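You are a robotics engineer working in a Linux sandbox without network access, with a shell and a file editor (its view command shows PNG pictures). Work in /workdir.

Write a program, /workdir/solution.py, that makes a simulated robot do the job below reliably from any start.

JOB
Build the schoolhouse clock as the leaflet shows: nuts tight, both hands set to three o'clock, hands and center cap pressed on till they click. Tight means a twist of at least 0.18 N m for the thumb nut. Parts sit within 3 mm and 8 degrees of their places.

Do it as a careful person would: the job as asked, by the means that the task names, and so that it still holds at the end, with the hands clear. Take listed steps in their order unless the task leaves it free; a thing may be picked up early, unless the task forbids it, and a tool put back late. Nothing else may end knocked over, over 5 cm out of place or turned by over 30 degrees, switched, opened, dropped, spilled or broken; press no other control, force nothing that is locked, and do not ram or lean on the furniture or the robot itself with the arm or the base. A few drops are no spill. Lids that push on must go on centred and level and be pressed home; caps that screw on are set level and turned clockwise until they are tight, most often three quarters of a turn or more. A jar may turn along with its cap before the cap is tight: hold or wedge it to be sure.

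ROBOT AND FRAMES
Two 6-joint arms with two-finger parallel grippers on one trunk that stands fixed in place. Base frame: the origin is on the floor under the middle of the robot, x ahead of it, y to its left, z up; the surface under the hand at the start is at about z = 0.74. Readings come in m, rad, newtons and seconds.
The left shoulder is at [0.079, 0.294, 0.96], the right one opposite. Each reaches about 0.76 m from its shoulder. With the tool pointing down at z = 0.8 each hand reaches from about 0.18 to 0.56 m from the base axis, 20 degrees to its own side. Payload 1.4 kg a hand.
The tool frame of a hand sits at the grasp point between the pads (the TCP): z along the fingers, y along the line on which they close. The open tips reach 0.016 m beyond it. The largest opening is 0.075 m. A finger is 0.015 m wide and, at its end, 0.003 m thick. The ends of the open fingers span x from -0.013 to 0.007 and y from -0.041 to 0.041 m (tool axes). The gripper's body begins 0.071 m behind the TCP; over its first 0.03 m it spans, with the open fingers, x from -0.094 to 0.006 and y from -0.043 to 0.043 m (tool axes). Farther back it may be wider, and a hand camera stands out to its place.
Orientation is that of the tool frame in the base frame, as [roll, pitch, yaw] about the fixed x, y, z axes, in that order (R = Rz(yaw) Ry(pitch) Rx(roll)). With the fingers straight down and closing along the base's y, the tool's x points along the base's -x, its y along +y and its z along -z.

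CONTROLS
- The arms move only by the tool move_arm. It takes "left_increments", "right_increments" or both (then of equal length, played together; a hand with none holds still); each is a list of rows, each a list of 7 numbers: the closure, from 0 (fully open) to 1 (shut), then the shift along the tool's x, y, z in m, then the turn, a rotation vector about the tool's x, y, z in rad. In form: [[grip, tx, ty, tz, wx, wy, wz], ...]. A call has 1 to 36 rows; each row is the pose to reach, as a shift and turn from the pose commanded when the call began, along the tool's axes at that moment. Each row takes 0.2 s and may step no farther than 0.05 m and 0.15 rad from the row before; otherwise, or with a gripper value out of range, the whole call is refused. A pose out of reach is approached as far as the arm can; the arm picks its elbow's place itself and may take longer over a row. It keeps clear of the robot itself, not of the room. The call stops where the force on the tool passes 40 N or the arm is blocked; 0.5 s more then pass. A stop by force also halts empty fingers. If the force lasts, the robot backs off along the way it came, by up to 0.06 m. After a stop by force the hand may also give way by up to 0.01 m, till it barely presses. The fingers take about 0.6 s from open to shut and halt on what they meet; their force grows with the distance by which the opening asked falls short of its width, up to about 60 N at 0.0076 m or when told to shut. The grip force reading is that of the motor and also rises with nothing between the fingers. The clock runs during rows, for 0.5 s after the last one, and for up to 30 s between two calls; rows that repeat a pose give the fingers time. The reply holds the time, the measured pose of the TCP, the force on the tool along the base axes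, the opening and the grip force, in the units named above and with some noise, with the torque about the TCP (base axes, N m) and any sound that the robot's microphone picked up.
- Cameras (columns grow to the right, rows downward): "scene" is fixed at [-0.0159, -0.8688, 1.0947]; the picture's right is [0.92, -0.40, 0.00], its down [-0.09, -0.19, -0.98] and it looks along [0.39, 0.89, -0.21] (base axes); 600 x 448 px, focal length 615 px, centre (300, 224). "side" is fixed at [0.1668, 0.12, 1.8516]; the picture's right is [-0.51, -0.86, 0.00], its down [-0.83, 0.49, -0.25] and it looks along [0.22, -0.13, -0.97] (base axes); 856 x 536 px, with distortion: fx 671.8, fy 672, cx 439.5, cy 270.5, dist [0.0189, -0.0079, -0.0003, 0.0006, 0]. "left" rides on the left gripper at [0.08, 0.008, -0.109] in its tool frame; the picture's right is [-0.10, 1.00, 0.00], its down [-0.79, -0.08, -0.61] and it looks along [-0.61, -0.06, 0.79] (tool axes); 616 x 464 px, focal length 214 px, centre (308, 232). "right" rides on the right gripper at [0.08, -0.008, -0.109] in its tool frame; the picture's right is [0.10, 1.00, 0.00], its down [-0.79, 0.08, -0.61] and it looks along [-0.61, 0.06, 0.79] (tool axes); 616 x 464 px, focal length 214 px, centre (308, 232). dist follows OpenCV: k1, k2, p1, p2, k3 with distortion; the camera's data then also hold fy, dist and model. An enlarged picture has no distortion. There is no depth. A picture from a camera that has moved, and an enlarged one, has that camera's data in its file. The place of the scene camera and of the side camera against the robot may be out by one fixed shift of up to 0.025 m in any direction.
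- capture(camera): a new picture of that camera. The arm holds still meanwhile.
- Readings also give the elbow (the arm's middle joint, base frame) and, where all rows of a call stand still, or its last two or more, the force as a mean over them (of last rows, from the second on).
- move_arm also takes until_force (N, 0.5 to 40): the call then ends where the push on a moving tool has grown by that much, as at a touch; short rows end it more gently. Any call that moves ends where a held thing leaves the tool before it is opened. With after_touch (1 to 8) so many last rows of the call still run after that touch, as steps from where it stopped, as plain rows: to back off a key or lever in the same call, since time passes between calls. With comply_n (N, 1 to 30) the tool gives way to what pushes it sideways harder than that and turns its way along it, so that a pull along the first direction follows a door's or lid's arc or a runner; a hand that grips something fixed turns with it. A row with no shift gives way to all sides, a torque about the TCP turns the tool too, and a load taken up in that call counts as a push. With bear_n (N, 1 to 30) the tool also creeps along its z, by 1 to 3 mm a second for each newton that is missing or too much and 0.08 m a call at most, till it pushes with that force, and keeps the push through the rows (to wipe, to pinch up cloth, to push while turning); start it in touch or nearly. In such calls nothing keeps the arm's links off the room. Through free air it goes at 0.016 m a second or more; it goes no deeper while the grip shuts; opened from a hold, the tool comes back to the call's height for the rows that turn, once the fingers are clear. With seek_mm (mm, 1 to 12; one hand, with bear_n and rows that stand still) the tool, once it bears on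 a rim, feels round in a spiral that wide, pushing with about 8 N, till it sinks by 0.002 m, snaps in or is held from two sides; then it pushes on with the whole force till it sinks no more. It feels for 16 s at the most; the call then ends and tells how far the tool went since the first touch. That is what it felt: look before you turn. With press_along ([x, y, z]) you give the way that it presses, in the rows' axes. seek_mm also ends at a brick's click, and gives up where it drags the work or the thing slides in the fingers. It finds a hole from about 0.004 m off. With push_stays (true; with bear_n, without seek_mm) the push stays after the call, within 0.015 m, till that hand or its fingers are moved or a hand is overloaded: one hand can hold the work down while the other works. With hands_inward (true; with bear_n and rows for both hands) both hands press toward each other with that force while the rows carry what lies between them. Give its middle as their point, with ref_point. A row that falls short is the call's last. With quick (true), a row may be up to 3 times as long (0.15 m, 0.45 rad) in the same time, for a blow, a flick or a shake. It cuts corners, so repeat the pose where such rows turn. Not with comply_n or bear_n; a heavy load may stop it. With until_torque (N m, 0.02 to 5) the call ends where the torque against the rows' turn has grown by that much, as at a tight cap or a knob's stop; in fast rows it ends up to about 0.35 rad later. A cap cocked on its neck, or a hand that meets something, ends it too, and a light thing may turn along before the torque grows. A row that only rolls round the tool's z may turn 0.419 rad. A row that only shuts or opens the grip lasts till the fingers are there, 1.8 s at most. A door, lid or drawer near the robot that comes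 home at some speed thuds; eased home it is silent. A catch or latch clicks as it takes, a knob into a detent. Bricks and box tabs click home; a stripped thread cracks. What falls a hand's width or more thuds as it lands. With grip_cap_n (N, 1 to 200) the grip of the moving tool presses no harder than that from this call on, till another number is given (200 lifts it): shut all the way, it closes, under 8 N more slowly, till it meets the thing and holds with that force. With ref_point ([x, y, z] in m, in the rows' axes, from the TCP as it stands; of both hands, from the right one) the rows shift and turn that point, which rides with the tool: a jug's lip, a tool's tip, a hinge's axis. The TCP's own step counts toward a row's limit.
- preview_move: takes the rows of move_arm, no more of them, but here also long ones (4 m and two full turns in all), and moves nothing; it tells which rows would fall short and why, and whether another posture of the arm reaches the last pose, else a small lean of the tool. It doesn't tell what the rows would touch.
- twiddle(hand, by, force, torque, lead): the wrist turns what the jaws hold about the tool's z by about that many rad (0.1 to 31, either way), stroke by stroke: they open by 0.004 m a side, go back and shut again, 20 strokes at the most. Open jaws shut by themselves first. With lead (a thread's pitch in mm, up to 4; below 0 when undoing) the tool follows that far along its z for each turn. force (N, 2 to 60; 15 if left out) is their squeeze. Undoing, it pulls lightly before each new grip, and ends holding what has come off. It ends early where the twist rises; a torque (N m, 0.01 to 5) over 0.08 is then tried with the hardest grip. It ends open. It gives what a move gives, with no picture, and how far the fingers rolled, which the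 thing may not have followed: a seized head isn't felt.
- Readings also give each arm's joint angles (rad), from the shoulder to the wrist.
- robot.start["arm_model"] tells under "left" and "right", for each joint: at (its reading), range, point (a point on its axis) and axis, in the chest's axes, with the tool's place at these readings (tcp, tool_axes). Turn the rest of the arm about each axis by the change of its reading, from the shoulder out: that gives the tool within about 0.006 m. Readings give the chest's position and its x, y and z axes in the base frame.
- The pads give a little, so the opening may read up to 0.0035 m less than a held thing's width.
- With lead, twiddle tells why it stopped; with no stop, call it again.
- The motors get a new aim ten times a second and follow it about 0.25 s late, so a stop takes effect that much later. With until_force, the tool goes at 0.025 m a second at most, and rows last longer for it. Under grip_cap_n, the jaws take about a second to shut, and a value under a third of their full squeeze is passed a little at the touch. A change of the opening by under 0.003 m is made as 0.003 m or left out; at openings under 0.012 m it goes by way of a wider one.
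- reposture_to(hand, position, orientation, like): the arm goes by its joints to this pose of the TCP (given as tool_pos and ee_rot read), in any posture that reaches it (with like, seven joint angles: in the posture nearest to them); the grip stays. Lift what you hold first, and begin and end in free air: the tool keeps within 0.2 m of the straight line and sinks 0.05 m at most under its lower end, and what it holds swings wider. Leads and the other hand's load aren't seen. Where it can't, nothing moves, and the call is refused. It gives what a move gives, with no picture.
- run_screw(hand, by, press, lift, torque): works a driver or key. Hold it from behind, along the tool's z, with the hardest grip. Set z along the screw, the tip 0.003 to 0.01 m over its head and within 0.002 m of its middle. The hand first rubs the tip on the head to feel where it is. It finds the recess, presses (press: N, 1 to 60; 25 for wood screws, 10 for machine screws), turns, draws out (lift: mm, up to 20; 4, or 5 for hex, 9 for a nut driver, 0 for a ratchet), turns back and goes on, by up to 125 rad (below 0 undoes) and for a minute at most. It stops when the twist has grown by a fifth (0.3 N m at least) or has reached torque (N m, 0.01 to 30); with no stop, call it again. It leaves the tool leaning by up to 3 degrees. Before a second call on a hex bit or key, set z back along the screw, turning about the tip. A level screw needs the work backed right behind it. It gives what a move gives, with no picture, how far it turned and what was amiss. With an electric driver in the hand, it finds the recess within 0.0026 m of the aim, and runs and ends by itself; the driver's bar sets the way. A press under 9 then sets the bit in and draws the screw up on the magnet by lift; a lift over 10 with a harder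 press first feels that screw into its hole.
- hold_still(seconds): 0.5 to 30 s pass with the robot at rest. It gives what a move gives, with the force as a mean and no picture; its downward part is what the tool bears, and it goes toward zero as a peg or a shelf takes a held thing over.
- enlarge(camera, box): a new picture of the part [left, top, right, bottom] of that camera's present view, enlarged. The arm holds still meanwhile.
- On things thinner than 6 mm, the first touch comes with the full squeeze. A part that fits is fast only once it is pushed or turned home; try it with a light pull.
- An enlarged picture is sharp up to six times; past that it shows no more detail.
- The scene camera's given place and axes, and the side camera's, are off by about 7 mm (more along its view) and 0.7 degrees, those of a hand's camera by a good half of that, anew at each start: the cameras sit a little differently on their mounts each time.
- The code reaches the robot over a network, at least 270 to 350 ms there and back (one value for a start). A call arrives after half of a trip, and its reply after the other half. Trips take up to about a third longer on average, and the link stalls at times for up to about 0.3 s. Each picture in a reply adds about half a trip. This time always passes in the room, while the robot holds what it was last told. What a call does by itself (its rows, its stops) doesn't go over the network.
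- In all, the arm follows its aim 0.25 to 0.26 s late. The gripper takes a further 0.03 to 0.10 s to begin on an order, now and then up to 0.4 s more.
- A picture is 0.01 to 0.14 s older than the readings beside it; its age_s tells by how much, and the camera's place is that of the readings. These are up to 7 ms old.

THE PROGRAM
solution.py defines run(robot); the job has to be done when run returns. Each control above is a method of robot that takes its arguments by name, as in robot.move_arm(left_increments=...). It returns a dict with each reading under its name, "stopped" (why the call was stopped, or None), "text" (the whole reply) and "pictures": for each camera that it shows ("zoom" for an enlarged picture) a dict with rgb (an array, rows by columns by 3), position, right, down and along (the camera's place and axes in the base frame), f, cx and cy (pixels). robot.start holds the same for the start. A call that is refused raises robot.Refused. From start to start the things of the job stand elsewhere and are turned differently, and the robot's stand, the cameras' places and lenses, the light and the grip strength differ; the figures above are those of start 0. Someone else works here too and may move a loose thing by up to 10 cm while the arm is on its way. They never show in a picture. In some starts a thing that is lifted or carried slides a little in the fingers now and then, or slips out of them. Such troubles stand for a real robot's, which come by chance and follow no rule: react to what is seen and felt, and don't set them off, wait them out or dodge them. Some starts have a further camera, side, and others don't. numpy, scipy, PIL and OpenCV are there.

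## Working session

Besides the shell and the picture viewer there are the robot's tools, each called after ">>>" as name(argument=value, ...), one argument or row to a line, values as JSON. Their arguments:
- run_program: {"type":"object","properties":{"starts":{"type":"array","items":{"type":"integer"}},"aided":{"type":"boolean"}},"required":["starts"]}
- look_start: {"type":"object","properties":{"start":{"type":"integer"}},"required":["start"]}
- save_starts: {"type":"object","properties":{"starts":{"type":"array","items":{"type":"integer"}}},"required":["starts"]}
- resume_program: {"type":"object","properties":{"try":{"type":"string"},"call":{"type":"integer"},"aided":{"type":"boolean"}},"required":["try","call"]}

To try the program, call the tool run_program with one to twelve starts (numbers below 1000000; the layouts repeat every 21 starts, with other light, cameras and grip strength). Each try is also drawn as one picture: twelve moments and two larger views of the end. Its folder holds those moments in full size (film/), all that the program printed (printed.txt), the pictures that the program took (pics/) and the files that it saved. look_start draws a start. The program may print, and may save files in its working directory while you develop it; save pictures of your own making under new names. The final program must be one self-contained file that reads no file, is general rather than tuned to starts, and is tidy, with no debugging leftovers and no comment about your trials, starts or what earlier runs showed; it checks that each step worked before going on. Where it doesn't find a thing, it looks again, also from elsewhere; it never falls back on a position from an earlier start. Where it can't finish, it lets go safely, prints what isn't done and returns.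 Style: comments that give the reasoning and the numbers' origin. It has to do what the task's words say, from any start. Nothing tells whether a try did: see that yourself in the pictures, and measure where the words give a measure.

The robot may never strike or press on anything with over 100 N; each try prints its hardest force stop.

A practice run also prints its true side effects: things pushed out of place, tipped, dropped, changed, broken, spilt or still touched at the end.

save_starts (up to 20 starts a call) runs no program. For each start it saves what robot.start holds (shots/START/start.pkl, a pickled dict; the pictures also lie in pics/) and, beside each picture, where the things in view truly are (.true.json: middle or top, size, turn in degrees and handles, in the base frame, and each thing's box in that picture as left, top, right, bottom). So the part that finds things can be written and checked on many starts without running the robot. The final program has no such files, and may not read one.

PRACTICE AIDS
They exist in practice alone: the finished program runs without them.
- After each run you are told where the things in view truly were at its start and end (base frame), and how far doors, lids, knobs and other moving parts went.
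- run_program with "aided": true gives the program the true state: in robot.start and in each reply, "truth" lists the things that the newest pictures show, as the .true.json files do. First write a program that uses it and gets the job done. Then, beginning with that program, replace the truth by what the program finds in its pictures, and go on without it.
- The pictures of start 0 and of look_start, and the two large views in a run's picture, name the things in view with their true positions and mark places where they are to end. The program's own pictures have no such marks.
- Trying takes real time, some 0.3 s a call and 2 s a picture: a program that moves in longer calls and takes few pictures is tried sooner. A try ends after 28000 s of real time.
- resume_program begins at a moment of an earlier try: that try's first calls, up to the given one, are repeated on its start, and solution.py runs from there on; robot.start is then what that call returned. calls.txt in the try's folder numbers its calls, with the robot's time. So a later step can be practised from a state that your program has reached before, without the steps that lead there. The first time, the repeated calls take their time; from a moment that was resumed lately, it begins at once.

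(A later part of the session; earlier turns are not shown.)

View /workdir/tmp/m.png

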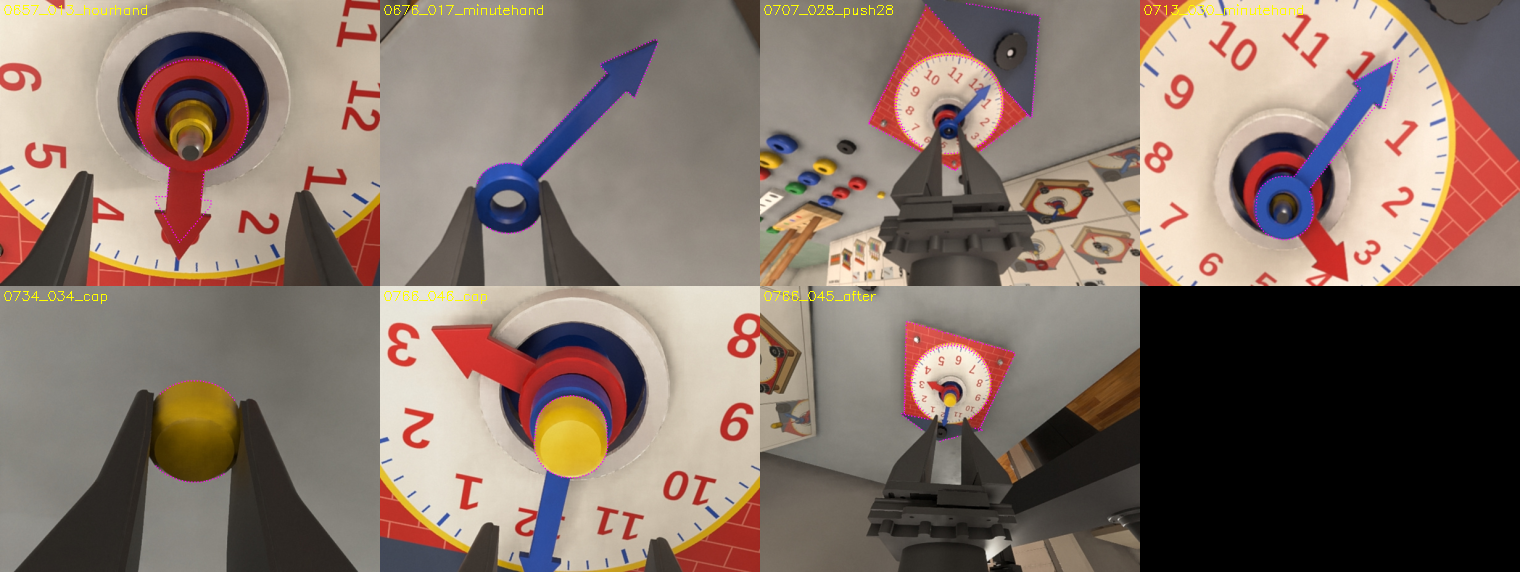

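```bash
cd /workdir && ls -la . src dev && wc -l src/*.py dev/*.py
```

```text
.:
total 80
drwxr-xr-x  9 agent agent  4096 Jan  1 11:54 .
drwxr-xr-x 22 root  root   4096 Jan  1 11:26 ..
drwxr-xr-x  3 agent agent  4096 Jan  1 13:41 dev
drwxr-xr-x  2 agent agent  4096 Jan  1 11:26 pics
drwxr-xr-x 21 agent agent  4096 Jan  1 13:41 runs
drwxr-xr-x 23 agent agent  4096 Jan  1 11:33 shots
-rw-r--r--  1 agent agent 40885 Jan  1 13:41 solution.py
drwxr-xr-x  2 agent agent  4096 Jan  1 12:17 src
drwxr-xr-x  3 agent agent  4096 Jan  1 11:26 start0
drwxr-xr-x  2 agent agent  4096 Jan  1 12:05 tmp

dev:
total 128
drwxr-xr-x 3 agent agent 4096 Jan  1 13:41 .
drwxr-xr-x 9 agent agent 4096 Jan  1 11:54 ..
drwxr-xr-x 2 agent agent 4096 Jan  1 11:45 __pycache__
-rw-r--r-- 1 agent agent  264 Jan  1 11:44 all0.py
-rw-r--r-- 1 agent agent 3233 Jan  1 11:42 b0.py
-rw-r--r-- 1 agent agent  517 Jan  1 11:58 build.py
-rw-r--r-- 1 agent agent 1965 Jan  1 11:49 calib0.py
-rw-r--r-- 1 agent agent  903 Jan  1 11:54 dial_fit.py
-rw-r--r-- 1 agent agent 2723 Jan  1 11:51 fitfing.py
-rw-r--r-- 1 agent agent 1460 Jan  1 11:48 fitparts.py
-rw-r--r-- 1 agent agent 1844 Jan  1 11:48 fitparts2.py
-rw-r--r-- 1 agent agent  662 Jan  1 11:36 kin0.py
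-rw-r--r-- 1 agent agent 3915 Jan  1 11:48 m0.py
-rw-r--r-- 1 agent agent  882 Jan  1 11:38 mont.py
-rw-r--r-- 1 agent agent  456 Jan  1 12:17 show.py
-rw-r--r-- 1 agent agent 2782 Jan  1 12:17 tools.py
-rw-r--r-- 1 agent agent  354 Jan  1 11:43 u.py
-rw-r--r-- 1 agent agent 6308 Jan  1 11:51 v0.py
-rw-r--r-- 1 agent agent 3306 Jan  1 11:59 x1.py
-rw-r--r-- 1 agent agent 1708 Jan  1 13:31 x10.py
-rw-r--r-- 1 agent agent 1844 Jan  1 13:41 x11.py
-rw-r--r-- 1 agent agent 1310 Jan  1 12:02 x2.py
-rw-r--r-- 1 agent agent 1922 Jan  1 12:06 x3.py
-rw-r--r-- 1 agent agent  991 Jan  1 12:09 x4.py
-rw-r--r-- 1 agent agent 1181 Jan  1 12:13 x5.py
-rw-r--r-- 1 agent agent 1412 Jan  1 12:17 x6.py
-rw-r--r-- 1 agent agent 1679 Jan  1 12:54 x7.py
-rw-r--r-- 1 agent agent 1706 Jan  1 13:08 x8.py
-rw-r--r-- 1 agent agent 1987 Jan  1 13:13 x9.py
-rw-r--r-- 1 agent agent 5798 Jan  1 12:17 xh.py

src:
total 48
drwxr-xr-x 2 agent agent  4096 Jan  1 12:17 .
drwxr-xr-x 9 agent agent  4096 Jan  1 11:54 ..
-rw-r--r-- 1 agent agent  4341 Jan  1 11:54 a_base.py
-rw-r--r-- 1 agent agent  4672 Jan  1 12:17 b_models.py
-rw-r--r-- 1 agent agent 11266 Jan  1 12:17 c_vision.py
-rw-r--r-- 1 agent agent  7866 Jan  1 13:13 d_arm.py
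-rw-r--r-- 1 agent agent  2310 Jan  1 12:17 e_sight.py
  134 src/a_base.py
   96 src/b_models.py
  231 src/c_vision.py
  177 src/d_arm.py
   56 src/e_sight.py
    4 dev/all0.py
   62 dev/b0.py
   14 dev/build.py
   29 dev/calib0.py
   15 dev/dial_fit.py
   42 dev/fitfing.py
   20 dev/fitparts.py
   24 dev/fitparts2.py
   16 dev/kin0.py
   53 dev/m0.py
   16 dev/mont.py
    9 dev/show.py
   47 dev/tools.py
    7 dev/u.py
  105 dev/v0.py
   53 dev/x1.py
   20 dev/x10.py
   26 dev/x11.py
   22 dev/x2.py
   34 dev/x3.py
   15 dev/x4.py
   20 dev/x5.py
   19 dev/x6.py
   20 dev/x7.py
   23 dev/x8.py
   25 dev/x9.py
   99 dev/xh.py
 1533 total
```

```bash
cd /workdir && cat src/a_base.py src/b_models.py
```

```text
"""Build the schoolhouse clock."""
import cv2
import numpy as np
from scipy import ndimage
from scipy.optimize import least_squares
from scipy.spatial.transform import Rotation

inv = np.linalg.inv
norm = np.linalg.norm
MM = 1e-3
DEG = np.pi / 180


class Trouble(Exception):
    """A step did not work out; the caller may look again and retry."""


# ---------------------------------------------------------------- geometry

def rot(vector):
    return Rotation.from_rotvec(vector).as_matrix()


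def rotvec(R):
    return Rotation.from_matrix(R).as_rotvec()


def about(axis, angle):
    """Rotation about a frame axis (0, 1, 2); angle may be an array."""
    angle = np.asarray(angle, float)
    i, j = (axis + 1) % 3, (axis + 2) % 3
    R = np.zeros(angle.shape + (3, 3))
    R[..., axis, axis] = 1
    R[..., i, i] = R[..., j, j] = np.cos(angle)
    R[..., j, i] = np.sin(angle)
    R[..., i, j] = -np.sin(angle)
    return R


def pose(R=np.eye(3), p=(0, 0, 0)):
    """4 x 4 pose(s) from rotation(s) and position(s)."""
    R, p = np.asarray(R, float), np.asarray(p, float)
    T = np.zeros(np.broadcast_shapes(R.shape[:-2], p.shape[:-1]) + (4, 4))
    T[..., :3, :3], T[..., :3, 3], T[..., 3, 3] = R, p, 1
    return T


def shift(x=0.0, y=0.0, z=0.0):
    return pose(p=(x, y, z))


def spin(angle):
    return pose(about(2, angle))


def apply(T, points):
    return np.asarray(points) @ T[:3, :3].T + T[:3, 3]


def twist(T):
    return np.r_[T[:3, 3], rotvec(T[:3, :3])]


def untwist(x):
    return pose(rot(x[3:]), x[:3])


def wrap(angle):
    return (angle + np.pi) % (2 * np.pi) - np.pi


def yaw_of(T):
    return np.arctan2(T[1, 0], T[0, 0])


def lean_of(T):
    """Angle between a pose's z axis and the vertical."""
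    return np.arccos(np.clip(T[2, 2], -1, 1))


def upright(T):
    """The pose turned about its origin, the shortest way, until z points up."""
    axis = np.cross(T[:3, 2], (0, 0, 1))
    return pose(rot(axis / (norm(axis) + 1e-12) * lean_of(T)) @ T[:3, :3], T[:3, 3])


# -------------------------------------------------------------- kinematics
# Link sizes and joint ranges are those of robot.start["arm_model"].  The six
# angles here are base yaw, shoulder, elbow, wrist pitch, wrist side tilt and
# roll, with the same sense for both arms.

DOWN = np.diag([-1.0, 1.0, -1.0])      # fingers down, closing along y
UPPER_ARM = 0.264
FOREARM = np.array([0.245, 0, 0.060])
WRIST_DROP = 0.074                     # pitch axis to the wrist's centre
WRIST_TO_TCP = np.array([0.044, 0, 0.1663])
FULL_STRETCH = UPPER_ARM + norm(FOREARM)
LOWEST = np.array([-2.58, -1.535, 0.24, -1.535, -1.535, -2.059])
HIGHEST = np.array([2.58, 2.059, 3.054, 1.535, 1.535, 2.059])


def forward(base, q):
    """Pose of the TCP for six joint angles."""
    elbow = q[1] + q[2] - np.pi / 2
    pitch = elbow + q[3] - np.pi / 2
    wrist = ((0.02, 0, 0) + about(1, q[1]) @ (0, 0, UPPER_ARM)
             + about(1, elbow) @ FOREARM + about(1, pitch) @ (0, 0, -WRIST_DROP))
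    R = about(2, q[0]) @ about(1, pitch) @ about(0, q[4]) @ about(2, q[5]) @ DOWN
    return pose(R, base + about(2, q[0]) @ wrist + R @ WRIST_TO_TCP)


def inverse(base, T):
    """Joint angles for TCP pose(s), and the stretch (m) that is left."""
    R = T[..., :3, :3]
    wrist = T[..., :3, 3] - R @ WRIST_TO_TCP - base
    yaw = np.arctan2(wrist[..., 1], wrist[..., 0])
    M = about(2, -yaw) @ R @ DOWN
    pitch = np.arctan2(M[..., 0, 2], M[..., 2, 2])
    x = np.hypot(wrist[..., 0], wrist[..., 1]) - 0.02 + WRIST_DROP * np.sin(pitch)
    z = wrist[..., 2] + WRIST_DROP * np.cos(pitch)
    span = np.hypot(x, z)
    cosine = (UPPER_ARM ** 2 + span ** 2 - FOREARM @ FOREARM) / (2 * UPPER_ARM * span)
    shoulder = np.pi / 2 - np.arctan2(z, x) - np.arccos(np.clip(cosine, -1, 1))
    elbow = np.arctan2(FOREARM[2], FOREARM[0]) - np.arctan2(
        z - UPPER_ARM * np.cos(shoulder), x - UPPER_ARM * np.sin(shoulder))
    q = np.stack([yaw, shoulder, elbow - shoulder + np.pi / 2, pitch - elbow + np.pi / 2,
                  -np.arcsin(np.clip(M[..., 1, 2], -1, 1)),
                  np.arctan2(M[..., 1, 0], M[..., 1, 1])], -1)
    return q, FULL_STRETCH - span


def tool_axes(yaw, tilt=0.0):
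    """Fingers down, leaning by tilt so that they point towards azimuth yaw."""
    return about(2, yaw) @ about(1, -np.asarray(tilt, float)) @ DOWN


# ------------------------------------------------------------------ shapes
# A shape is a list of convex pieces (corner points, material), bottom first,
# so that painting them in order gives the view from above.  Sizes are in mm,
# measured in enlarged pictures of the kit.  The origin is under the bore; on
# the back and the dial +y is twelve o'clock and +x three o'clock.

def circle(diameter, z, centre=(0, 0), corners=48):
    a = np.arange(corners) * 2 * np.pi / corners
    r = diameter / 2 * (1 + (np.pi / corners) ** 2 / 3)     # same mean radius
    return np.c_[centre[0] + r * np.cos(a), centre[1] + r * np.sin(a),
                 np.full(corners, z)] * MM


def cylinder(diameter, z0, z1, chamfer=0.0, centre=(0, 0)):
    return np.vstack([circle(diameter, z0, centre), circle(diameter, z1 - chamfer, centre),
                      circle(diameter - 2 * chamfer, z1, centre)])


def prism(corners, z0, z1):
    return np.array([(x, y, z) for z in (z0, z1) for x, y in corners]) * MM


def wheel(teeth, root, tip, widths, height):
    """The root disc and the teeth; widths are at a tooth's foot, middle, tip."""
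    radii = (root / 2 - 0.5, (root + tip) / 4, tip / 2)
    tooth = prism([(r, s * w / 2) for r, w in zip(radii, widths) for s in (-1, 1)], 0, height)
    return [tooth @ about(2, 2 * np.pi * k / teeth) for k in range(teeth)] + [
        cylinder(root, 0, height)]


def clock_hand(hub, stem, neck, barb, tip):
    return [prism([(x, s * stem / 2) for x in (hub / 2 - 2, neck) for s in (-1, 1)], 0, 2.65),
            prism([(neck, -barb / 2), (tip, 0), (neck, barb / 2)], 0, 2.65),
            cylinder(hub, 0, 8.3, 0.55)]


def coloured(pieces, material):
    return [(piece, material) for piece in pieces]


def moved(shape, T):
    return [(apply(T, piece), material) for piece, material in shape]


POSTS = ((0, 84.7), (57.5, -57.5), (-57.5, -57.5))
SHORT_PIN = (32.25, 0)
PLATE_TOP, POST_TOP, STUD_TOP, SHORT_PIN_TOP, LONG_PIN_TOP = 8.1, 24.5, 34.8, 23.4, 61.2
DIAL_TOP = 4.0

BACK_PLATE = coloured([prism([(-72.2, -72.3), (72.2, -72.3), (72.2, 63.6), (-72.2, 63.6)],
                             0, PLATE_TOP),
                       prism([(-78.3, 63.6), (78.3, 63.6), (0, 114.4)], 0, PLATE_TOP)], "wood")
BACK_POSTS = [(cylinder(15.9, PLATE_TOP, POST_TOP, 0, c), "post") for c in POSTS]
STUDS = [(cylinder(6, POST_TOP, STUD_TOP, 0.9, c), "steel") for c in POSTS]
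PINS = [(cylinder(4.9, PLATE_TOP, SHORT_PIN_TOP, 0.8, SHORT_PIN), "steel"),
        (cylinder(5.9, PLATE_TOP, LONG_PIN_TOP, 0.9), "steel")]

SHAPES = {
    "back": BACK_PLATE + BACK_POSTS + STUDS + PINS,
    "minute gear": coloured(wheel(10, 12.2, 18.85, (2.2, 2.4, 0.7), 6.6)
                            + [cylinder(11.9, 6.6, 38), cylinder(9.8, 38, 45.95)], "yellow"),
    "double gear": coloured(wheel(30, 44.65, 51.15, (3.7, 2.45, 0.8), 6.05)
                            + [cylinder(13, 6, 15)], "green"),
    "hour gear": coloured(wheel(32, 47.8, 54.35, (3.7, 2.45, 0.85), 6.05)
                          + [cylinder(21, 6, 22), cylinder(18.1, 22, 30.5, 0.5)], "blue"),
    "dial": [(prism([(-72.6, -72.6), (72.6, -72.6), (72.6, 62.2), (-72.6, 62.2)],
                    DIAL_TOP, DIAL_TOP), "red"),
             (prism([(-81.2, 62.2), (81.2, 62.2), (0, 114.9)], DIAL_TOP, DIAL_TOP), "roof"),
             (circle(128.9, DIAL_TOP), "yellow"), (circle(124.5, DIAL_TOP), "white"),
             (cylinder(50, DIAL_TOP, 12), "unseen")],
    "nut": [(cylinder(25.7, 0, 10, 0.4), "dark")],
    "hour hand": coloured(clock_hand(27, 9.05, 26.35, 14.95, 39.3), "red"),
    "minute hand": coloured(clock_hand(19.95, 6.3, 44.55, 12.25, 57.4), "blue"),
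    "cap": [(cylinder(17.1, 0, 10.4, 2.0), "yellow")],
}

TIP_Z = 0.016      # the fingers' ends, along the tool's z


def finger_shape(opening):
    """Both fingers and the gripper's body, in the tool frame."""
    shape = []
    for side in (-1, 1):
        def section(z, rear, front_thickness, rear_thickness):
            x, y = 6.5 + 0.0094 * (16 - z), opening / MM / 2 + 0.028 * (16 - z)
            return [(x, side * y, z), (x, side * (y + front_thickness), z),
                    (rear, side * y, z), (rear, side * (y + rear_thickness), z)]
        end, knee = section(16, -6.0, 2.96, 2.96), section(-10.2, -28.0, 6.73, 6.73)
        middle = section(-30, -41.6, 14.2, 11.4)
        root = section(-50, -94, 24, 24) + section(-71, -94, 27, 27)
        shape += [(np.array(end + knee) * MM, "dark"), (np.array(knee + middle) * MM, "dark"),
                  (np.array(middle + root) * MM, "unseen")]
    body = [(x, y) for x in (-94, 7) for y in (-52, 52)]
    return shape + [(prism(body, -101, -68), "unseen")]
```

```bash
cd /workdir && cat src/c_vision.py src/e_sight.py
```

```text
# ------------------------------------------------------------------ vision
# Hue, its tolerance (degrees), and the ranges of saturation and value of each
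# material.  They are wide because every picture has its own exposure and cast.
MATERIALS = {
    "yellow": (48, 13, 0.50, 1.1, 50, 300), "green": (135, 30, 0.30, 1.1, 20, 300),
    "blue": (225, 18, 0.42, 1.1, 30, 300), "red": (358, 14, 0.40, 1.1, 45, 300),
    "wood": (37, 16, 0.18, 0.68, 60, 300), "post": (23, 9, 0.42, 0.85, 40, 235),
    "steel": (0, 999, -1, 0.30, 40, 300), "white": (0, 999, -1, 0.22, 130, 300),
    "roof": (222, 30, 0.18, 0.60, 35, 165), "dark": (0, 999, -1, 0.45, -20, 135),
}


def ramp(x, width):
    return np.clip(0.5 + x / width, 0, 1)


def likeness(material, rgb, bright=None):
    """How much (0..1) pixels look like a material; dark is relative to bright."""
    hsv = cv2.cvtColor(np.ascontiguousarray(rgb, np.float32), cv2.COLOR_RGB2HSV)
    h, s, v = hsv[..., 0], hsv[..., 1], hsv[..., 2]
    hue, tolerance, s0, s1, v0, v1 = MATERIALS[material]
    if material == "dark":
        s = s * v / (v + 15)               # noise must not pass for colour
    like = (ramp(tolerance - np.abs((h - hue + 180) % 360 - 180), 6) * ramp(s - s0, 0.12)
            * ramp(s1 - s, 0.12) * ramp(v - v0, 20) * ramp(v1 - v, 30))
    if material == "dark":
        bright = np.percentile(v, 75) if bright is None else bright
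        like = like * ramp(0.66 - v / np.maximum(bright, 70), 0.15)
    return like


def hull(uv):
    return cv2.convexHull(uv.astype(np.float32), returnPoints=False)[:, 0]


def paint(image, uv, value):
    corners = np.round(np.clip(uv[hull(uv)], -2e4, 2e4) * 16).astype(np.int32)
    cv2.fillConvexPoly(image, corners, value, 8, 4)


class View:
    """A picture, the camera's pose, and the pixels that the hand hides."""

    def __init__(self, rgb, f, centre, T):
        self.rgb, self.f, self.centre, self.T = rgb, f, np.asarray(centre, float), T
        self.height, self.width = rgb.shape[:2]
        self.hidden = np.zeros(rgb.shape[:2], np.uint8)

    def pixels(self, points):
        C = (np.asarray(points) - self.T[:3, 3]) @ self.T[:3, :3]
        return self.f * C[..., :2] / np.maximum(C[..., 2:], 1e-3) + self.centre

    def on_plane(self, uv, z):
        """The points at height z that these pixels look at."""
        uv = (np.asarray(uv, float) - self.centre) / self.f
        ray = np.concatenate([uv, np.ones(uv.shape[:-1] + (1,))], -1) @ self.T[:3, :3].T
        return self.T[:3, 3] + ray * (z - self.T[2, 3]) / np.minimum(ray[..., 2:], -1e-3)

    def inside(self, uv, border=0):
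        return ((uv >= border) & (uv <= (self.width - 1 - border,
                                         self.height - 1 - border))).all(-1)

    def labels(self, shape, T):
        """For each pixel, 1 + the index of the piece that is seen there."""
        image = np.zeros((self.height, self.width), np.uint8)
        for k, (piece, _) in enumerate(shape):
            paint(image, self.pixels(apply(T, piece)), k + 1)
        return image

    def hide(self, shape, T):
        """Mask what the shape covers, and 0.7 mm round it at the fingertips."""
        size = 2 * int(2 + 0.005 * self.f) + 1
        self.hidden |= cv2.dilate(self.labels(shape, T), np.ones((size, size))) > 0

    def window(self, low, high, size):
        """The part between two pixel corners, scaled to about size pixels."""
        x0, y0 = np.clip(low, 0, (self.width - 8, self.height - 8)).astype(int)
        x1, y1 = np.clip(high, (x0 + 8, y0 + 8), (self.width, self.height)).astype(int)
        scale = min(1.0, size / max(x1 - x0, y1 - y0))
        rgb = cv2.resize(self.rgb[y0:y1, x0:x1], None, fx=scale, fy=scale,
                         interpolation=cv2.INTER_AREA)
        view = View(rgb, self.f * scale, (self.centre - (x0, y0) + 0.5) * scale - 0.5, self.T)
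        view.hidden = cv2.resize(self.hidden[y0:y1, x0:x1], rgb.shape[1::-1],
                                 interpolation=cv2.INTER_NEAREST)
        return view


def outline(view, shape, T, spacing=5.0):
    """Visible points where one material of the shape borders on another.

    Gives the points (shape frame), their outward normals in the picture, and
    their materials.
    """
    points, normals, index = [], [], []
    for k, (piece, material) in enumerate(shape):
        uv = view.pixels(apply(T, piece))
        a = hull(uv)
        b = np.roll(a, -1)
        side = uv[b] - uv[a]
        length = norm(side, axis=1) + 1e-9
        run = np.r_[0, np.cumsum(length)]
        if material == "unseen" or run[-1] > 2e4:
            continue
        s = np.arange(spacing / 2, run[-1], spacing)
        e = np.searchsorted(run, s) - 1
        t = ((s - run[e]) / length[e])[:, None]
        points.append(piece[a[e]] * (1 - t) + piece[b[e]] * t)
        normals.append(np.c_[side[e, 1], -side[e, 0]] / length[e, None])
        index.append(np.full(len(s), k + 1))
    if not points:
        return np.zeros((0, 3)), np.zeros((0, 2)), np.zeros(0, str)
    points, normals, index = (np.concatenate(x) for x in (points, normals, index))
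    uv = view.pixels(apply(T, points))
    keep = view.inside(uv, 4)
    points, normals, index, uv = points[keep], normals[keep], index[keep], uv[keep]

    def beside(image, distance):
        u, v = np.round(uv + distance * normals).astype(int).T
        return image[v, u]

    labels = view.labels(shape, T)
    materials = np.array([""] + [material for _, material in shape])
    outer = beside(labels, 2.5)
    keep = ((beside(labels, -1.5) == index) & (outer < index)
            & (materials[outer] != materials[index]) & (beside(view.hidden, 0) == 0))
    return points[keep], normals[keep], materials[index[keep]]


def find_edges(view, uv, normals, materials, reach):
    """Along each normal, the offset (px) at which its material ends."""
    s = np.arange(-reach - 5, reach + 6.0)
    profile = 0
    for sideways in (-1, 0, 1):
        q = (uv + sideways * normals[:, ::-1] * (-1, 1))[:, None] + s[:, None] * normals[:, None]
        profile = profile + cv2.remap(view.rgb, q.astype(np.float32), None, cv2.INTER_LINEAR,
                                      borderMode=cv2.BORDER_REPLICATE) / 3
    gradient = np.gradient(profile, axis=1)
    slope = norm(gradient, axis=2)
    drop = np.zeros(slope.shape)
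    for material in set(materials):
        rows = materials == material
        like = likeness(material, profile[rows], profile[rows].max((1, 2))[:, None])
        drop[rows] = sum(np.roll(like, k, 1) - np.roll(like, -k, 1) for k in (2, 3)) / 2
    peak = (slope >= np.roll(slope, 1, 1)) & (slope > np.roll(slope, -1, 1))
    score = np.maximum(drop, 0) * slope / (slope + 12) * (peak & (np.abs(s) <= reach))
    rows = np.arange(len(uv))
    k = np.argmax(score * np.exp(-0.7 * (s / reach) ** 2), 1)
    found = score[rows, k] > 0.08
    # The centroid of the gradient's peak places the edge to a tenth of a pixel.
    k, near = np.clip(k, 2, len(s) - 3), np.arange(-2, 3)
    weight = np.stack([(gradient[rows, k + j] * gradient[rows, k]).sum(1) for j in near], 1)
    weight = np.maximum(weight - 0.25 * slope[rows, k, None] ** 2, 0)
    return s[k] + weight @ near / (weight.sum(1) + 1e-9), found


def fit(views, shape, T, sigma, reaches=(16, 8, 4, 3), prior=None):
    """Move the shape until its outline lies on the edges in the pictures.

    sigma is how far the pose may differ from the prior, along and about its
    own axes.  Gives the pose and the share of the outline that was matched.
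    """
    prior = T if prior is None else prior
    stiffness = np.diag(1 / np.asarray(sigma, float) ** 2)
    for reach in reaches:
        matches, total = [], 0
        for view in views:
            points, normals, materials = outline(view, shape, T)
            total += len(points)
            if len(points):
                uv = view.pixels(apply(T, points))
                offset, found = find_edges(view, uv, normals, materials, reach)
                edges = uv + offset[:, None] * normals
                matches.append((view, points[found], normals[found], edges[found]))
        if sum(len(m[1]) for m in matches) < 10:
            return T, 0.0
        for step in range(6):
            errors, jacobian = [], []
            for view, points, normals, edges in matches:
                local = inv(view.T) @ T
                C = apply(local, points)
                errors.append(((view.pixels(apply(T, points)) - edges) * normals).sum(1))
                g = np.c_[normals, -(normals * C[:, :2]).sum(1) / C[:, 2]] * view.f / C[:, 2:]
                g = g @ local[:3, :3]
                jacobian.append(np.c_[g, np.cross(points, g)])
            errors, jacobian = np.concatenate(errors), np.vstack(jacobian)
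            # Wrong edges lose their weight as the scale shrinks to a pixel.
            weight = (1 + (errors / max(1.0, reach / 2 * 0.6 ** step)) ** 2) ** -2
            pull = jacobian.T @ (weight * errors) + stiffness @ twist(inv(prior) @ T)
            T = T @ untwist(-np.linalg.solve((jacobian.T * weight) @ jacobian + stiffness, pull))
    return T, float((np.abs(errors) < 1.5).sum() / total)


def corners(shape, T):
    return apply(T, np.vstack([piece for piece, _ in shape]))


def match(view, shape, T, search, turns=(0.0,), plane=None):
    """Slide the shape's silhouette over the picture, by up to search (m).

    The shape stays in the plane with this normal (its own xy plane if None).
    Gives the best pose and its score: 1 where each material fills its place
    and ends there, 0 where nothing is seen, below 0 on bare table.
    """
    uv = view.pixels(np.vstack([corners(shape, T @ spin(a)) for a in turns[::4]]))
    middle = corners(shape, T).mean(0)
    pad = search * view.f / max(apply(inv(view.T), middle)[2], 0.05) + 0.1 * np.ptp(uv, axis=0)
    size = min(260, 56 * (np.ptp(uv, axis=0) + 2 * pad).max() / np.ptp(uv, axis=0).max())
    part = view.window(uv.min(0) - pad, uv.max(0) + pad, size)
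    reach = int(pad.max() * part.f / view.f) + 1
    materials = np.array([""] + [material for _, material in shape])
    evidence = {m: cv2.copyMakeBorder((2 * likeness(m, part.rgb) - 1) * (part.hidden == 0),
                                      *[reach] * 4, cv2.BORDER_CONSTANT, value=0)
                for m in set(materials) - {"", "unseen", "steel"}}
    best = (-np.inf, T, None)
    for angle in turns:
        seen, total, area = materials[part.labels(shape, T @ spin(angle))], 0, 1
        for material, image in evidence.items():
            inside = (seen == material).astype(np.float32)
            stencil = 2 * inside - cv2.dilate(inside, np.ones((7, 7)))
            total = total + cv2.matchTemplate(image.astype(np.float32), stencil, cv2.TM_CCORR)
            area += np.abs(stencil).sum()
        _, score, _, at = cv2.minMaxLoc(total / area)
        if score > best[0]:
            best = (score, T @ spin(angle), np.array(at) - reach)
    score, T, moved_by = best
    normal = T[:3, 2] if plane is None else plane
    ray = part.T[:3, :3] @ np.r_[(part.pixels(middle) + moved_by - part.centre) / part.f, 1]
    point = part.T[:3, 3] + ray * ((middle - part.T[:3, 3]) @ normal) / (ray @ normal)
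    return shift(*(point - middle)) @ T, score


# --------------------------------------------------------------- measuring

def find_mount(arm):
    """Place the camera against the open fingers, which it always sees."""
    fingers = finger_shape(arm.width)
    view = arm.look(apply(arm.tool, [(x, y, z) for x in (-0.02, 0.01) for y in (-0.045, 0.045)
                                     for z in (-0.012, TIP_Z)]), 1.2)
    view.hidden[:] = 0
    T, share = fit([view], fingers, arm.tool, [4 * MM] * 3 + [0.007] * 3, (30, 16, 8, 4, 3))
    snap("fingers", view, (fingers, T))  #dev
    log("mount", share, mm(inv(arm.tool) @ T))  #dev
    if share > 0.5:
        arm.mount = inv(T) @ view.T
    return share > 0.5


class Calibration:
    """Learns an arm's flaws from how a thing that lies flat on the table looks.

    Every picture of it tells the camera's height and lean; pictures of a
    thing that has not moved in between also tell the rest.
    """

    def __init__(self, arm):
        self.arm = arm
        self.sightings = []

    def add(self, key, T):
        """T is the pose as the arm, in its present place, has just measured it."""
        arm = self.arm
        self.sightings.append((key, arm.joints(arm.reading), inv(arm.tool) @ T))
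        self.sightings = self.sightings[:8] + self.sightings[8:][-16:]
        seen = self.sightings[-1][2]
        arm.flaws = least_squares(self.misfit, arm.flaws, loss="soft_l1", f_scale=2.0,
                                  x_scale=FLAWS_SIGMA, max_nfev=8).x
        return arm.tool @ seen

    def misfit(self, flaws):
        arm, places = self.arm, {}
        out = [(flaws - FLAWS) / FLAWS_SIGMA]
        for key, q, seen in self.sightings:
            T = forward(arm.base, q + arm.errors(q, flaws)) @ seen
            out.append([(T[2, 3] - TABLE) / (0.7 * MM), T[0, 2] / 0.004, T[1, 2] / 0.004])
            places.setdefault(key, []).append([T[0, 3], T[1, 3], yaw_of(T)])
        for rows in places.values():
            rows = wrap(np.array(rows) - rows[0])
            out.append(((rows - rows.mean(0)) / (0.7 * MM, 0.7 * MM, 0.004)).ravel())
        return np.concatenate(out)


def vantage(point, yaw, tilt=0.0, at=(0.02, 0, 0.12)):
    """The tool pose that has the point at these tool coordinates."""
    R = tool_axes(yaw, tilt)
    return pose(R, np.asarray(point) - R @ at)
```

```bash
cd /workdir && cat src/d_arm.py dev/tools.py dev/build.py
```

```text
# --------------------------------------------------------------------- arm

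TABLE = 0.74
# Friction lets each joint rest this far (rad) from its aim, to either side.
SLACK = np.array([5, 14, 10, 6, 4, 7]) * 1e-3
# Swinging the aim to and fro, less and less, leaves the joints mid-slack.
DITHER = np.outer((2, -2, 1.7, -1.7, 1.4, -1.4, 1.1, -1.1, 0.8, -0.8, 0.5, -0.5, 0),
                  SLACK * (1, 1, -1, 1, 1, 1))
# N m per rad by which a joint is held off its aim, from pushes on the table.
STIFFNESS = np.array([80, 80, 80, 10, 10, 10])
# What the motors' readings miss: six joint offsets (rad), then the bending
# (rad per m of lever under the hand's weight) of joints two to five.
FLAWS = np.array([0, 0, 0, 0, 0, 0, 0, 0, 0.11, 0.19])
FLAWS_SIGMA = np.array([0.02, 0.02, 0.03, 0.04, 0.04, 0.05, 0.03, 0.06, 0.06, 0.1])
HAND_CENTRE = np.array([-0.04, 0, -0.12])
FULL_OPENING = 0.075


def camera_pose(picture):
    axes = np.array([picture["right"], picture["down"], picture["along"]], float).T
    return pose(Rotation.from_matrix(axes).as_matrix(), picture["position"])


def view_of(picture, T):
    return View(np.asarray(picture["rgb"], np.float32), picture["f"],
                (picture["cx"] - 0.5, picture["cy"] - 0.5), T)


def between(A, B, step=0.03, turn=0.12):
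    """Evenly spaced poses on the straight way from A (left out) to B."""
    way = twist(inv(A) @ B)
    n = max(1, int(np.ceil(max(norm(way[:3]) / step, norm(way[3:]) / turn))))
    return [A @ untwist(way * k / n) for k in range(1, n + 1)]


class Arm:
    """One arm.  Poses passed in are true ones; aims and readings are the motors'."""

    def __init__(self, robot, side):
        self.robot, self.side = robot, side
        self.base = np.array([0.06, 0.3 if side == "left" else -0.3, 0.96])
        self.flaws = FLAWS.copy()
        self.note(robot.start)
        self.aim = self.reading
        self.opening = FULL_OPENING
        self.mount = inv(self.reading) @ camera_pose(robot.start["pictures"][side])
        self.load = None                       # (shape, pose in the tool frame)

    def note(self, reply):
        self.reply = reply
        self.reading = pose(Rotation.from_euler("xyz", reply[self.side + "_ee_rot"]).as_matrix(),
                            reply[self.side + "_tool_pos"])
        self.width = reply[self.side + "_gripper_width"]
        return reply

    def joints(self, T):
        return inverse(self.base, T)[0]

    def levers(self, q):
        """How far (m) the hand's weight hangs out from joints two to five."""
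        elbow = q[1] + q[2] - np.pi / 2
        pitch = elbow + q[3] - np.pi / 2
        hand = (apply(forward(self.base, q), HAND_CENTRE) - self.base) @ about(2, q[0])
        joints = np.cumsum([0.02, UPPER_ARM * np.sin(q[1]), (about(1, elbow) @ FOREARM)[0]])
        return np.r_[hand[0] - joints, -hand[1] * np.cos(pitch)]

    def errors(self, q, flaws):
        return flaws[:6] + np.r_[0, flaws[6:] * self.levers(q), 0]

    def actual(self, reading):
        q = self.joints(reading)
        return forward(self.base, q + self.errors(q, self.flaws))

    def nominal(self, T):
        """What the motors read when the tool truly is at T."""
        q = true = self.joints(T)
        for _ in range(3):
            q = true - self.errors(q, self.flaws)
        return forward(self.base, q)

    @property
    def tool(self):
        return self.actual(self.reading)

    def play(self, aims, opening=None, **options):
        """Run through the aims, in as few calls as the limits on rows allow."""
        if opening is not None:
            self.opening = opening
        grip = float(np.clip(1 - self.opening / FULL_OPENING, 0, 1))
        turn = 0.40 if options.get("quick") else 0.14
        steps = []
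        for T in aims:
            steps += between(steps[-1] if steps else self.aim, T, 0.045, turn)
        while steps:
            rows = [np.zeros(6)]
            for T in steps[:36]:
                row = twist(inv(self.aim) @ T)
                if norm(row[3:] - rows[-1][3:]) > np.pi:         # past half a turn
                    row[3:] *= 1 - 2 * np.pi / norm(row[3:])
                if norm(row[3:] - rows[-1][3:]) > 1.06 * turn or norm(row[3:]) > 4.2:
                    break
                rows.append(row)
            n = len(rows) - 1
            self.note(self.robot.move_arm(
                **{self.side + "_increments": [[grip, *map(float, row)] for row in rows[1:]]},
                **options))
            self.aim, steps = steps[n - 1], steps[n:]
            record("play", self, options, n)  #dev
            if self.reply["stopped"]:
                self.aim = self.reading
                break
        return self.reply

    def travel(self, T, opening=None):
        """Go through free air: by the joints, but with the height on a straight line."""
        A, B = self.aim, self.nominal(T)
        a, b = self.joints(A), self.joints(B)
        n = 2 + int(max(norm(B[:3, 3] - A[:3, 3]) / 0.03, norm(b - a) / 0.12))
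        aims = []
        for t in (1 - np.cos(np.arange(1, n + 1) * np.pi / n)) / 2:
            aims.append(forward(self.base, a + t * (b - a)))
            aims[-1][2, 3] = A[2, 3] + t * (B[2, 3] - A[2, 3])
        self.play(aims, opening)

    def settle(self, T, within=0.7 * MM, tries=3):
        """Come to rest at T in spite of the joints' friction."""
        goal = self.nominal(T)
        for _ in range(tries):
            q = self.joints(goal)
            self.play([goal] + [forward(self.base, q + swing) for swing in DITHER])
            # What is left is the arm's sag; from now on it counts as aimed at.
            self.aim = self.reading
            if norm(self.reading[:3, 3] - goal[:3, 3]) < within:
                break

    def bend(self, q, push):
        """How far beyond q the joints must aim to push down with this force."""
        z = [forward(self.base, q + d)[2, 3] for d in np.eye(7, 6) * 1e-5]
        return -push * (np.array(z[:6]) - z[6]) / 1e-5 / STIFFNESS

    def follow(self, poses, opening=None, push=0.0, **options):
        """Run through true poses, each joint led by its slack so that none lags.

        push (N, one for all poses or one each) is kept up after the last pose.
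        """
        q = np.array([self.joints(self.nominal(T)) for T in poses])
        q = q + [self.bend(a, n) for a, n in zip(q, np.broadcast_to(push, len(q)))]
        steps = np.diff(q, axis=0, prepend=[self.joints(self.aim)])
        lead = SLACK * np.tanh(steps / (0.3 * max(0.1, 1 / len(q)) * SLACK))
        return self.play([forward(self.base, a) for a in np.vstack([q + lead, q[-1:]])],
                         opening, **options)

    def glide(self, T, step=0.01, opening=None, **options):
        """Go straight to T."""
        return self.follow(between(self.actual(self.aim), T, step), opening, **options)

    def set_fingers(self, opening, **options):
        return self.play([self.aim], opening, **options)

    def look(self, points=None, margin=1.25):
        """A picture of the hand's camera, enlarged round the points if any are given."""
        T = self.tool @ self.mount
        if points is None:
            picture = self.robot.capture(camera=self.side)["pictures"][self.side]
        else:
            whole = view_of(self.robot.start["pictures"][self.side], T)
            size = np.array([whole.width, whole.height])
            uv = whole.pixels(points)
            half = size / 2 * np.clip((np.ptp(uv, axis=0) / size).max() * margin, 1 / 6, 1)
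            middle = np.clip((uv.min(0) + uv.max(0)) / 2, half, size - half)
            box = [int(x) for x in np.r_[middle - half, middle + half]]
            picture = self.robot.enlarge(camera=self.side, box=box)["pictures"]["zoom"]
        view = view_of(picture, T)
        view.hide(finger_shape(self.width), self.tool)
        return view
import pickle, time, os
np.set_printoptions(precision=2,suppress=True,linewidth=190)
_LOG=open('log.txt','a') if os.path.basename(os.getcwd())!='workdir' else None
NOW=[0.0]
def log(*a):
    s='%6.1f '%NOW[0]+' '.join(('%.3g'%x if isinstance(x,(float,np.floating)) else str(x)) for x in a)
    if _LOG: _LOG.write(s+'\n'); _LOG.flush()
    else: print(s)
_PLAY=open('play.txt','a') if _LOG else None
def record(kind,arm,options,n):
    r=arm.reply; NOW[0]=r['time_s']
    _PLAY.write('%6.1f %s %s n=%d %s | %s\n'%(r['time_s'],kind,arm.side,n,options,r['text'].replace('\n',' ; '))); _PLAY.flush()
def said(r):
    skip=('time_s','left_','right_','chest')
    return ' ; '.join(l for l in r['text'].split('\n') if l.strip() and not l.startswith(skip))
def mm(T): return np.r_[T[:3,3]*1e3,np.degrees(rotvec(T[:3,:3]))]
_N=[0]
def draw(view,*things):
    im=np.clip(view.rgb,0,255).astype(np.uint8).copy()
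    for shape,T in things:
        P,n,m=outline(view,shape,T)
        for u,v in view.pixels(apply(T,P)).round().astype(int): im[v:v+2,u:u+2]=(255,0,255)
    return np.ascontiguousarray(im[...,::-1])
def snap(tag,view,*things):
    _N[0]+=1
    jpg=cv2.imencode('.jpg',np.clip(view.rgb,0,255).astype(np.uint8)[...,::-1],[cv2.IMWRITE_JPEG_QUALITY,96,cv2.IMWRITE_JPEG_SAMPLING_FACTOR,cv2.IMWRITE_JPEG_SAMPLING_FACTOR_444])[1]
    named=[(next((k for k,v in SHAPES.items() if v is shape),shape),T) for shape,T in things]
    pickle.dump((jpg,view.f,view.centre,view.T,cv2.imencode('.png',view.hidden)[1],named),open('s%04d_%03d_%s.pk'%(NOW[0],_N[0],tag.replace(' ','')),'wb'))
def unsnap(path):
    jpg,f,c,T,h,named=pickle.load(open(path,'rb'))
    v=View(cv2.imdecode(jpg,1)[...,::-1].astype(np.float32),f,c,T); v.hidden=cv2.imdecode(h,0)
    return v,[(SHAPES[s] if isinstance(s,str) else s,T) for s,T in named]
def sheet(ims,cols=3,w=460,out='/workdir/tmp/m.png'):
    T=[]
    for label,im in ims:
        im=cv2.resize(im,(w,w*464//616),interpolation=cv2.INTER_AREA); cv2.putText(im,label,(3,14),0,.45,(0,255,255),1); T.append(im)
    T+=[T[0]*0]*(-len(T)%cols)
    cv2.imwrite(out,np.vstack([np.hstack(T[i:i+cols]) for i in range(0,len(T),cols)]))
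NAMES={'back':'clock back','minute gear':'minute gear','double gear':'double gear','hour gear':'hour gear','dial':'clock dial','nut':'thumb nut','hour hand':'short hour hand','minute hand':'long minute hand','cap':'center cap'}
OFFS={'back':(0,20.5),'dial':(0,19.5),'hour hand':(12.5,0),'minute hand':(0,23.5)}
def truths(r,name):
    out=[]
    for t in r['truth']:
        if t['name']==NAMES[name]:
            T=pose(about(2,np.radians(t.get('yaw',0))),[*t['centre'][:2],t['foot_top_z'][0]])@shift(*(-MM*np.array(OFFS.get(name,(0,0)))))
            out.append(T@spin(np.pi/2) if name=='minute hand' else T)
    return out
import sys, glob, re
final='--final' in sys.argv
extra=[a for a in sys.argv[1:] if not a.startswith('--')]
text=''
for f in sorted(glob.glob('/workdir/src/*.py')):
    text+=open(f).read()
if final:
    text=''.join(l for l in text.splitlines(True) if not l.rstrip().endswith('#dev'))
else:
    text+='\n\n'+open('/workdir/dev/tools.py').read()
for f in extra: text+='\n\n'+open(f).read()
out='/workdir/tmp/lib.py' if '--lib' in sys.argv else '/workdir/solution.py'
open(out,'w').write(text)
compile(text,out,'exec')
```

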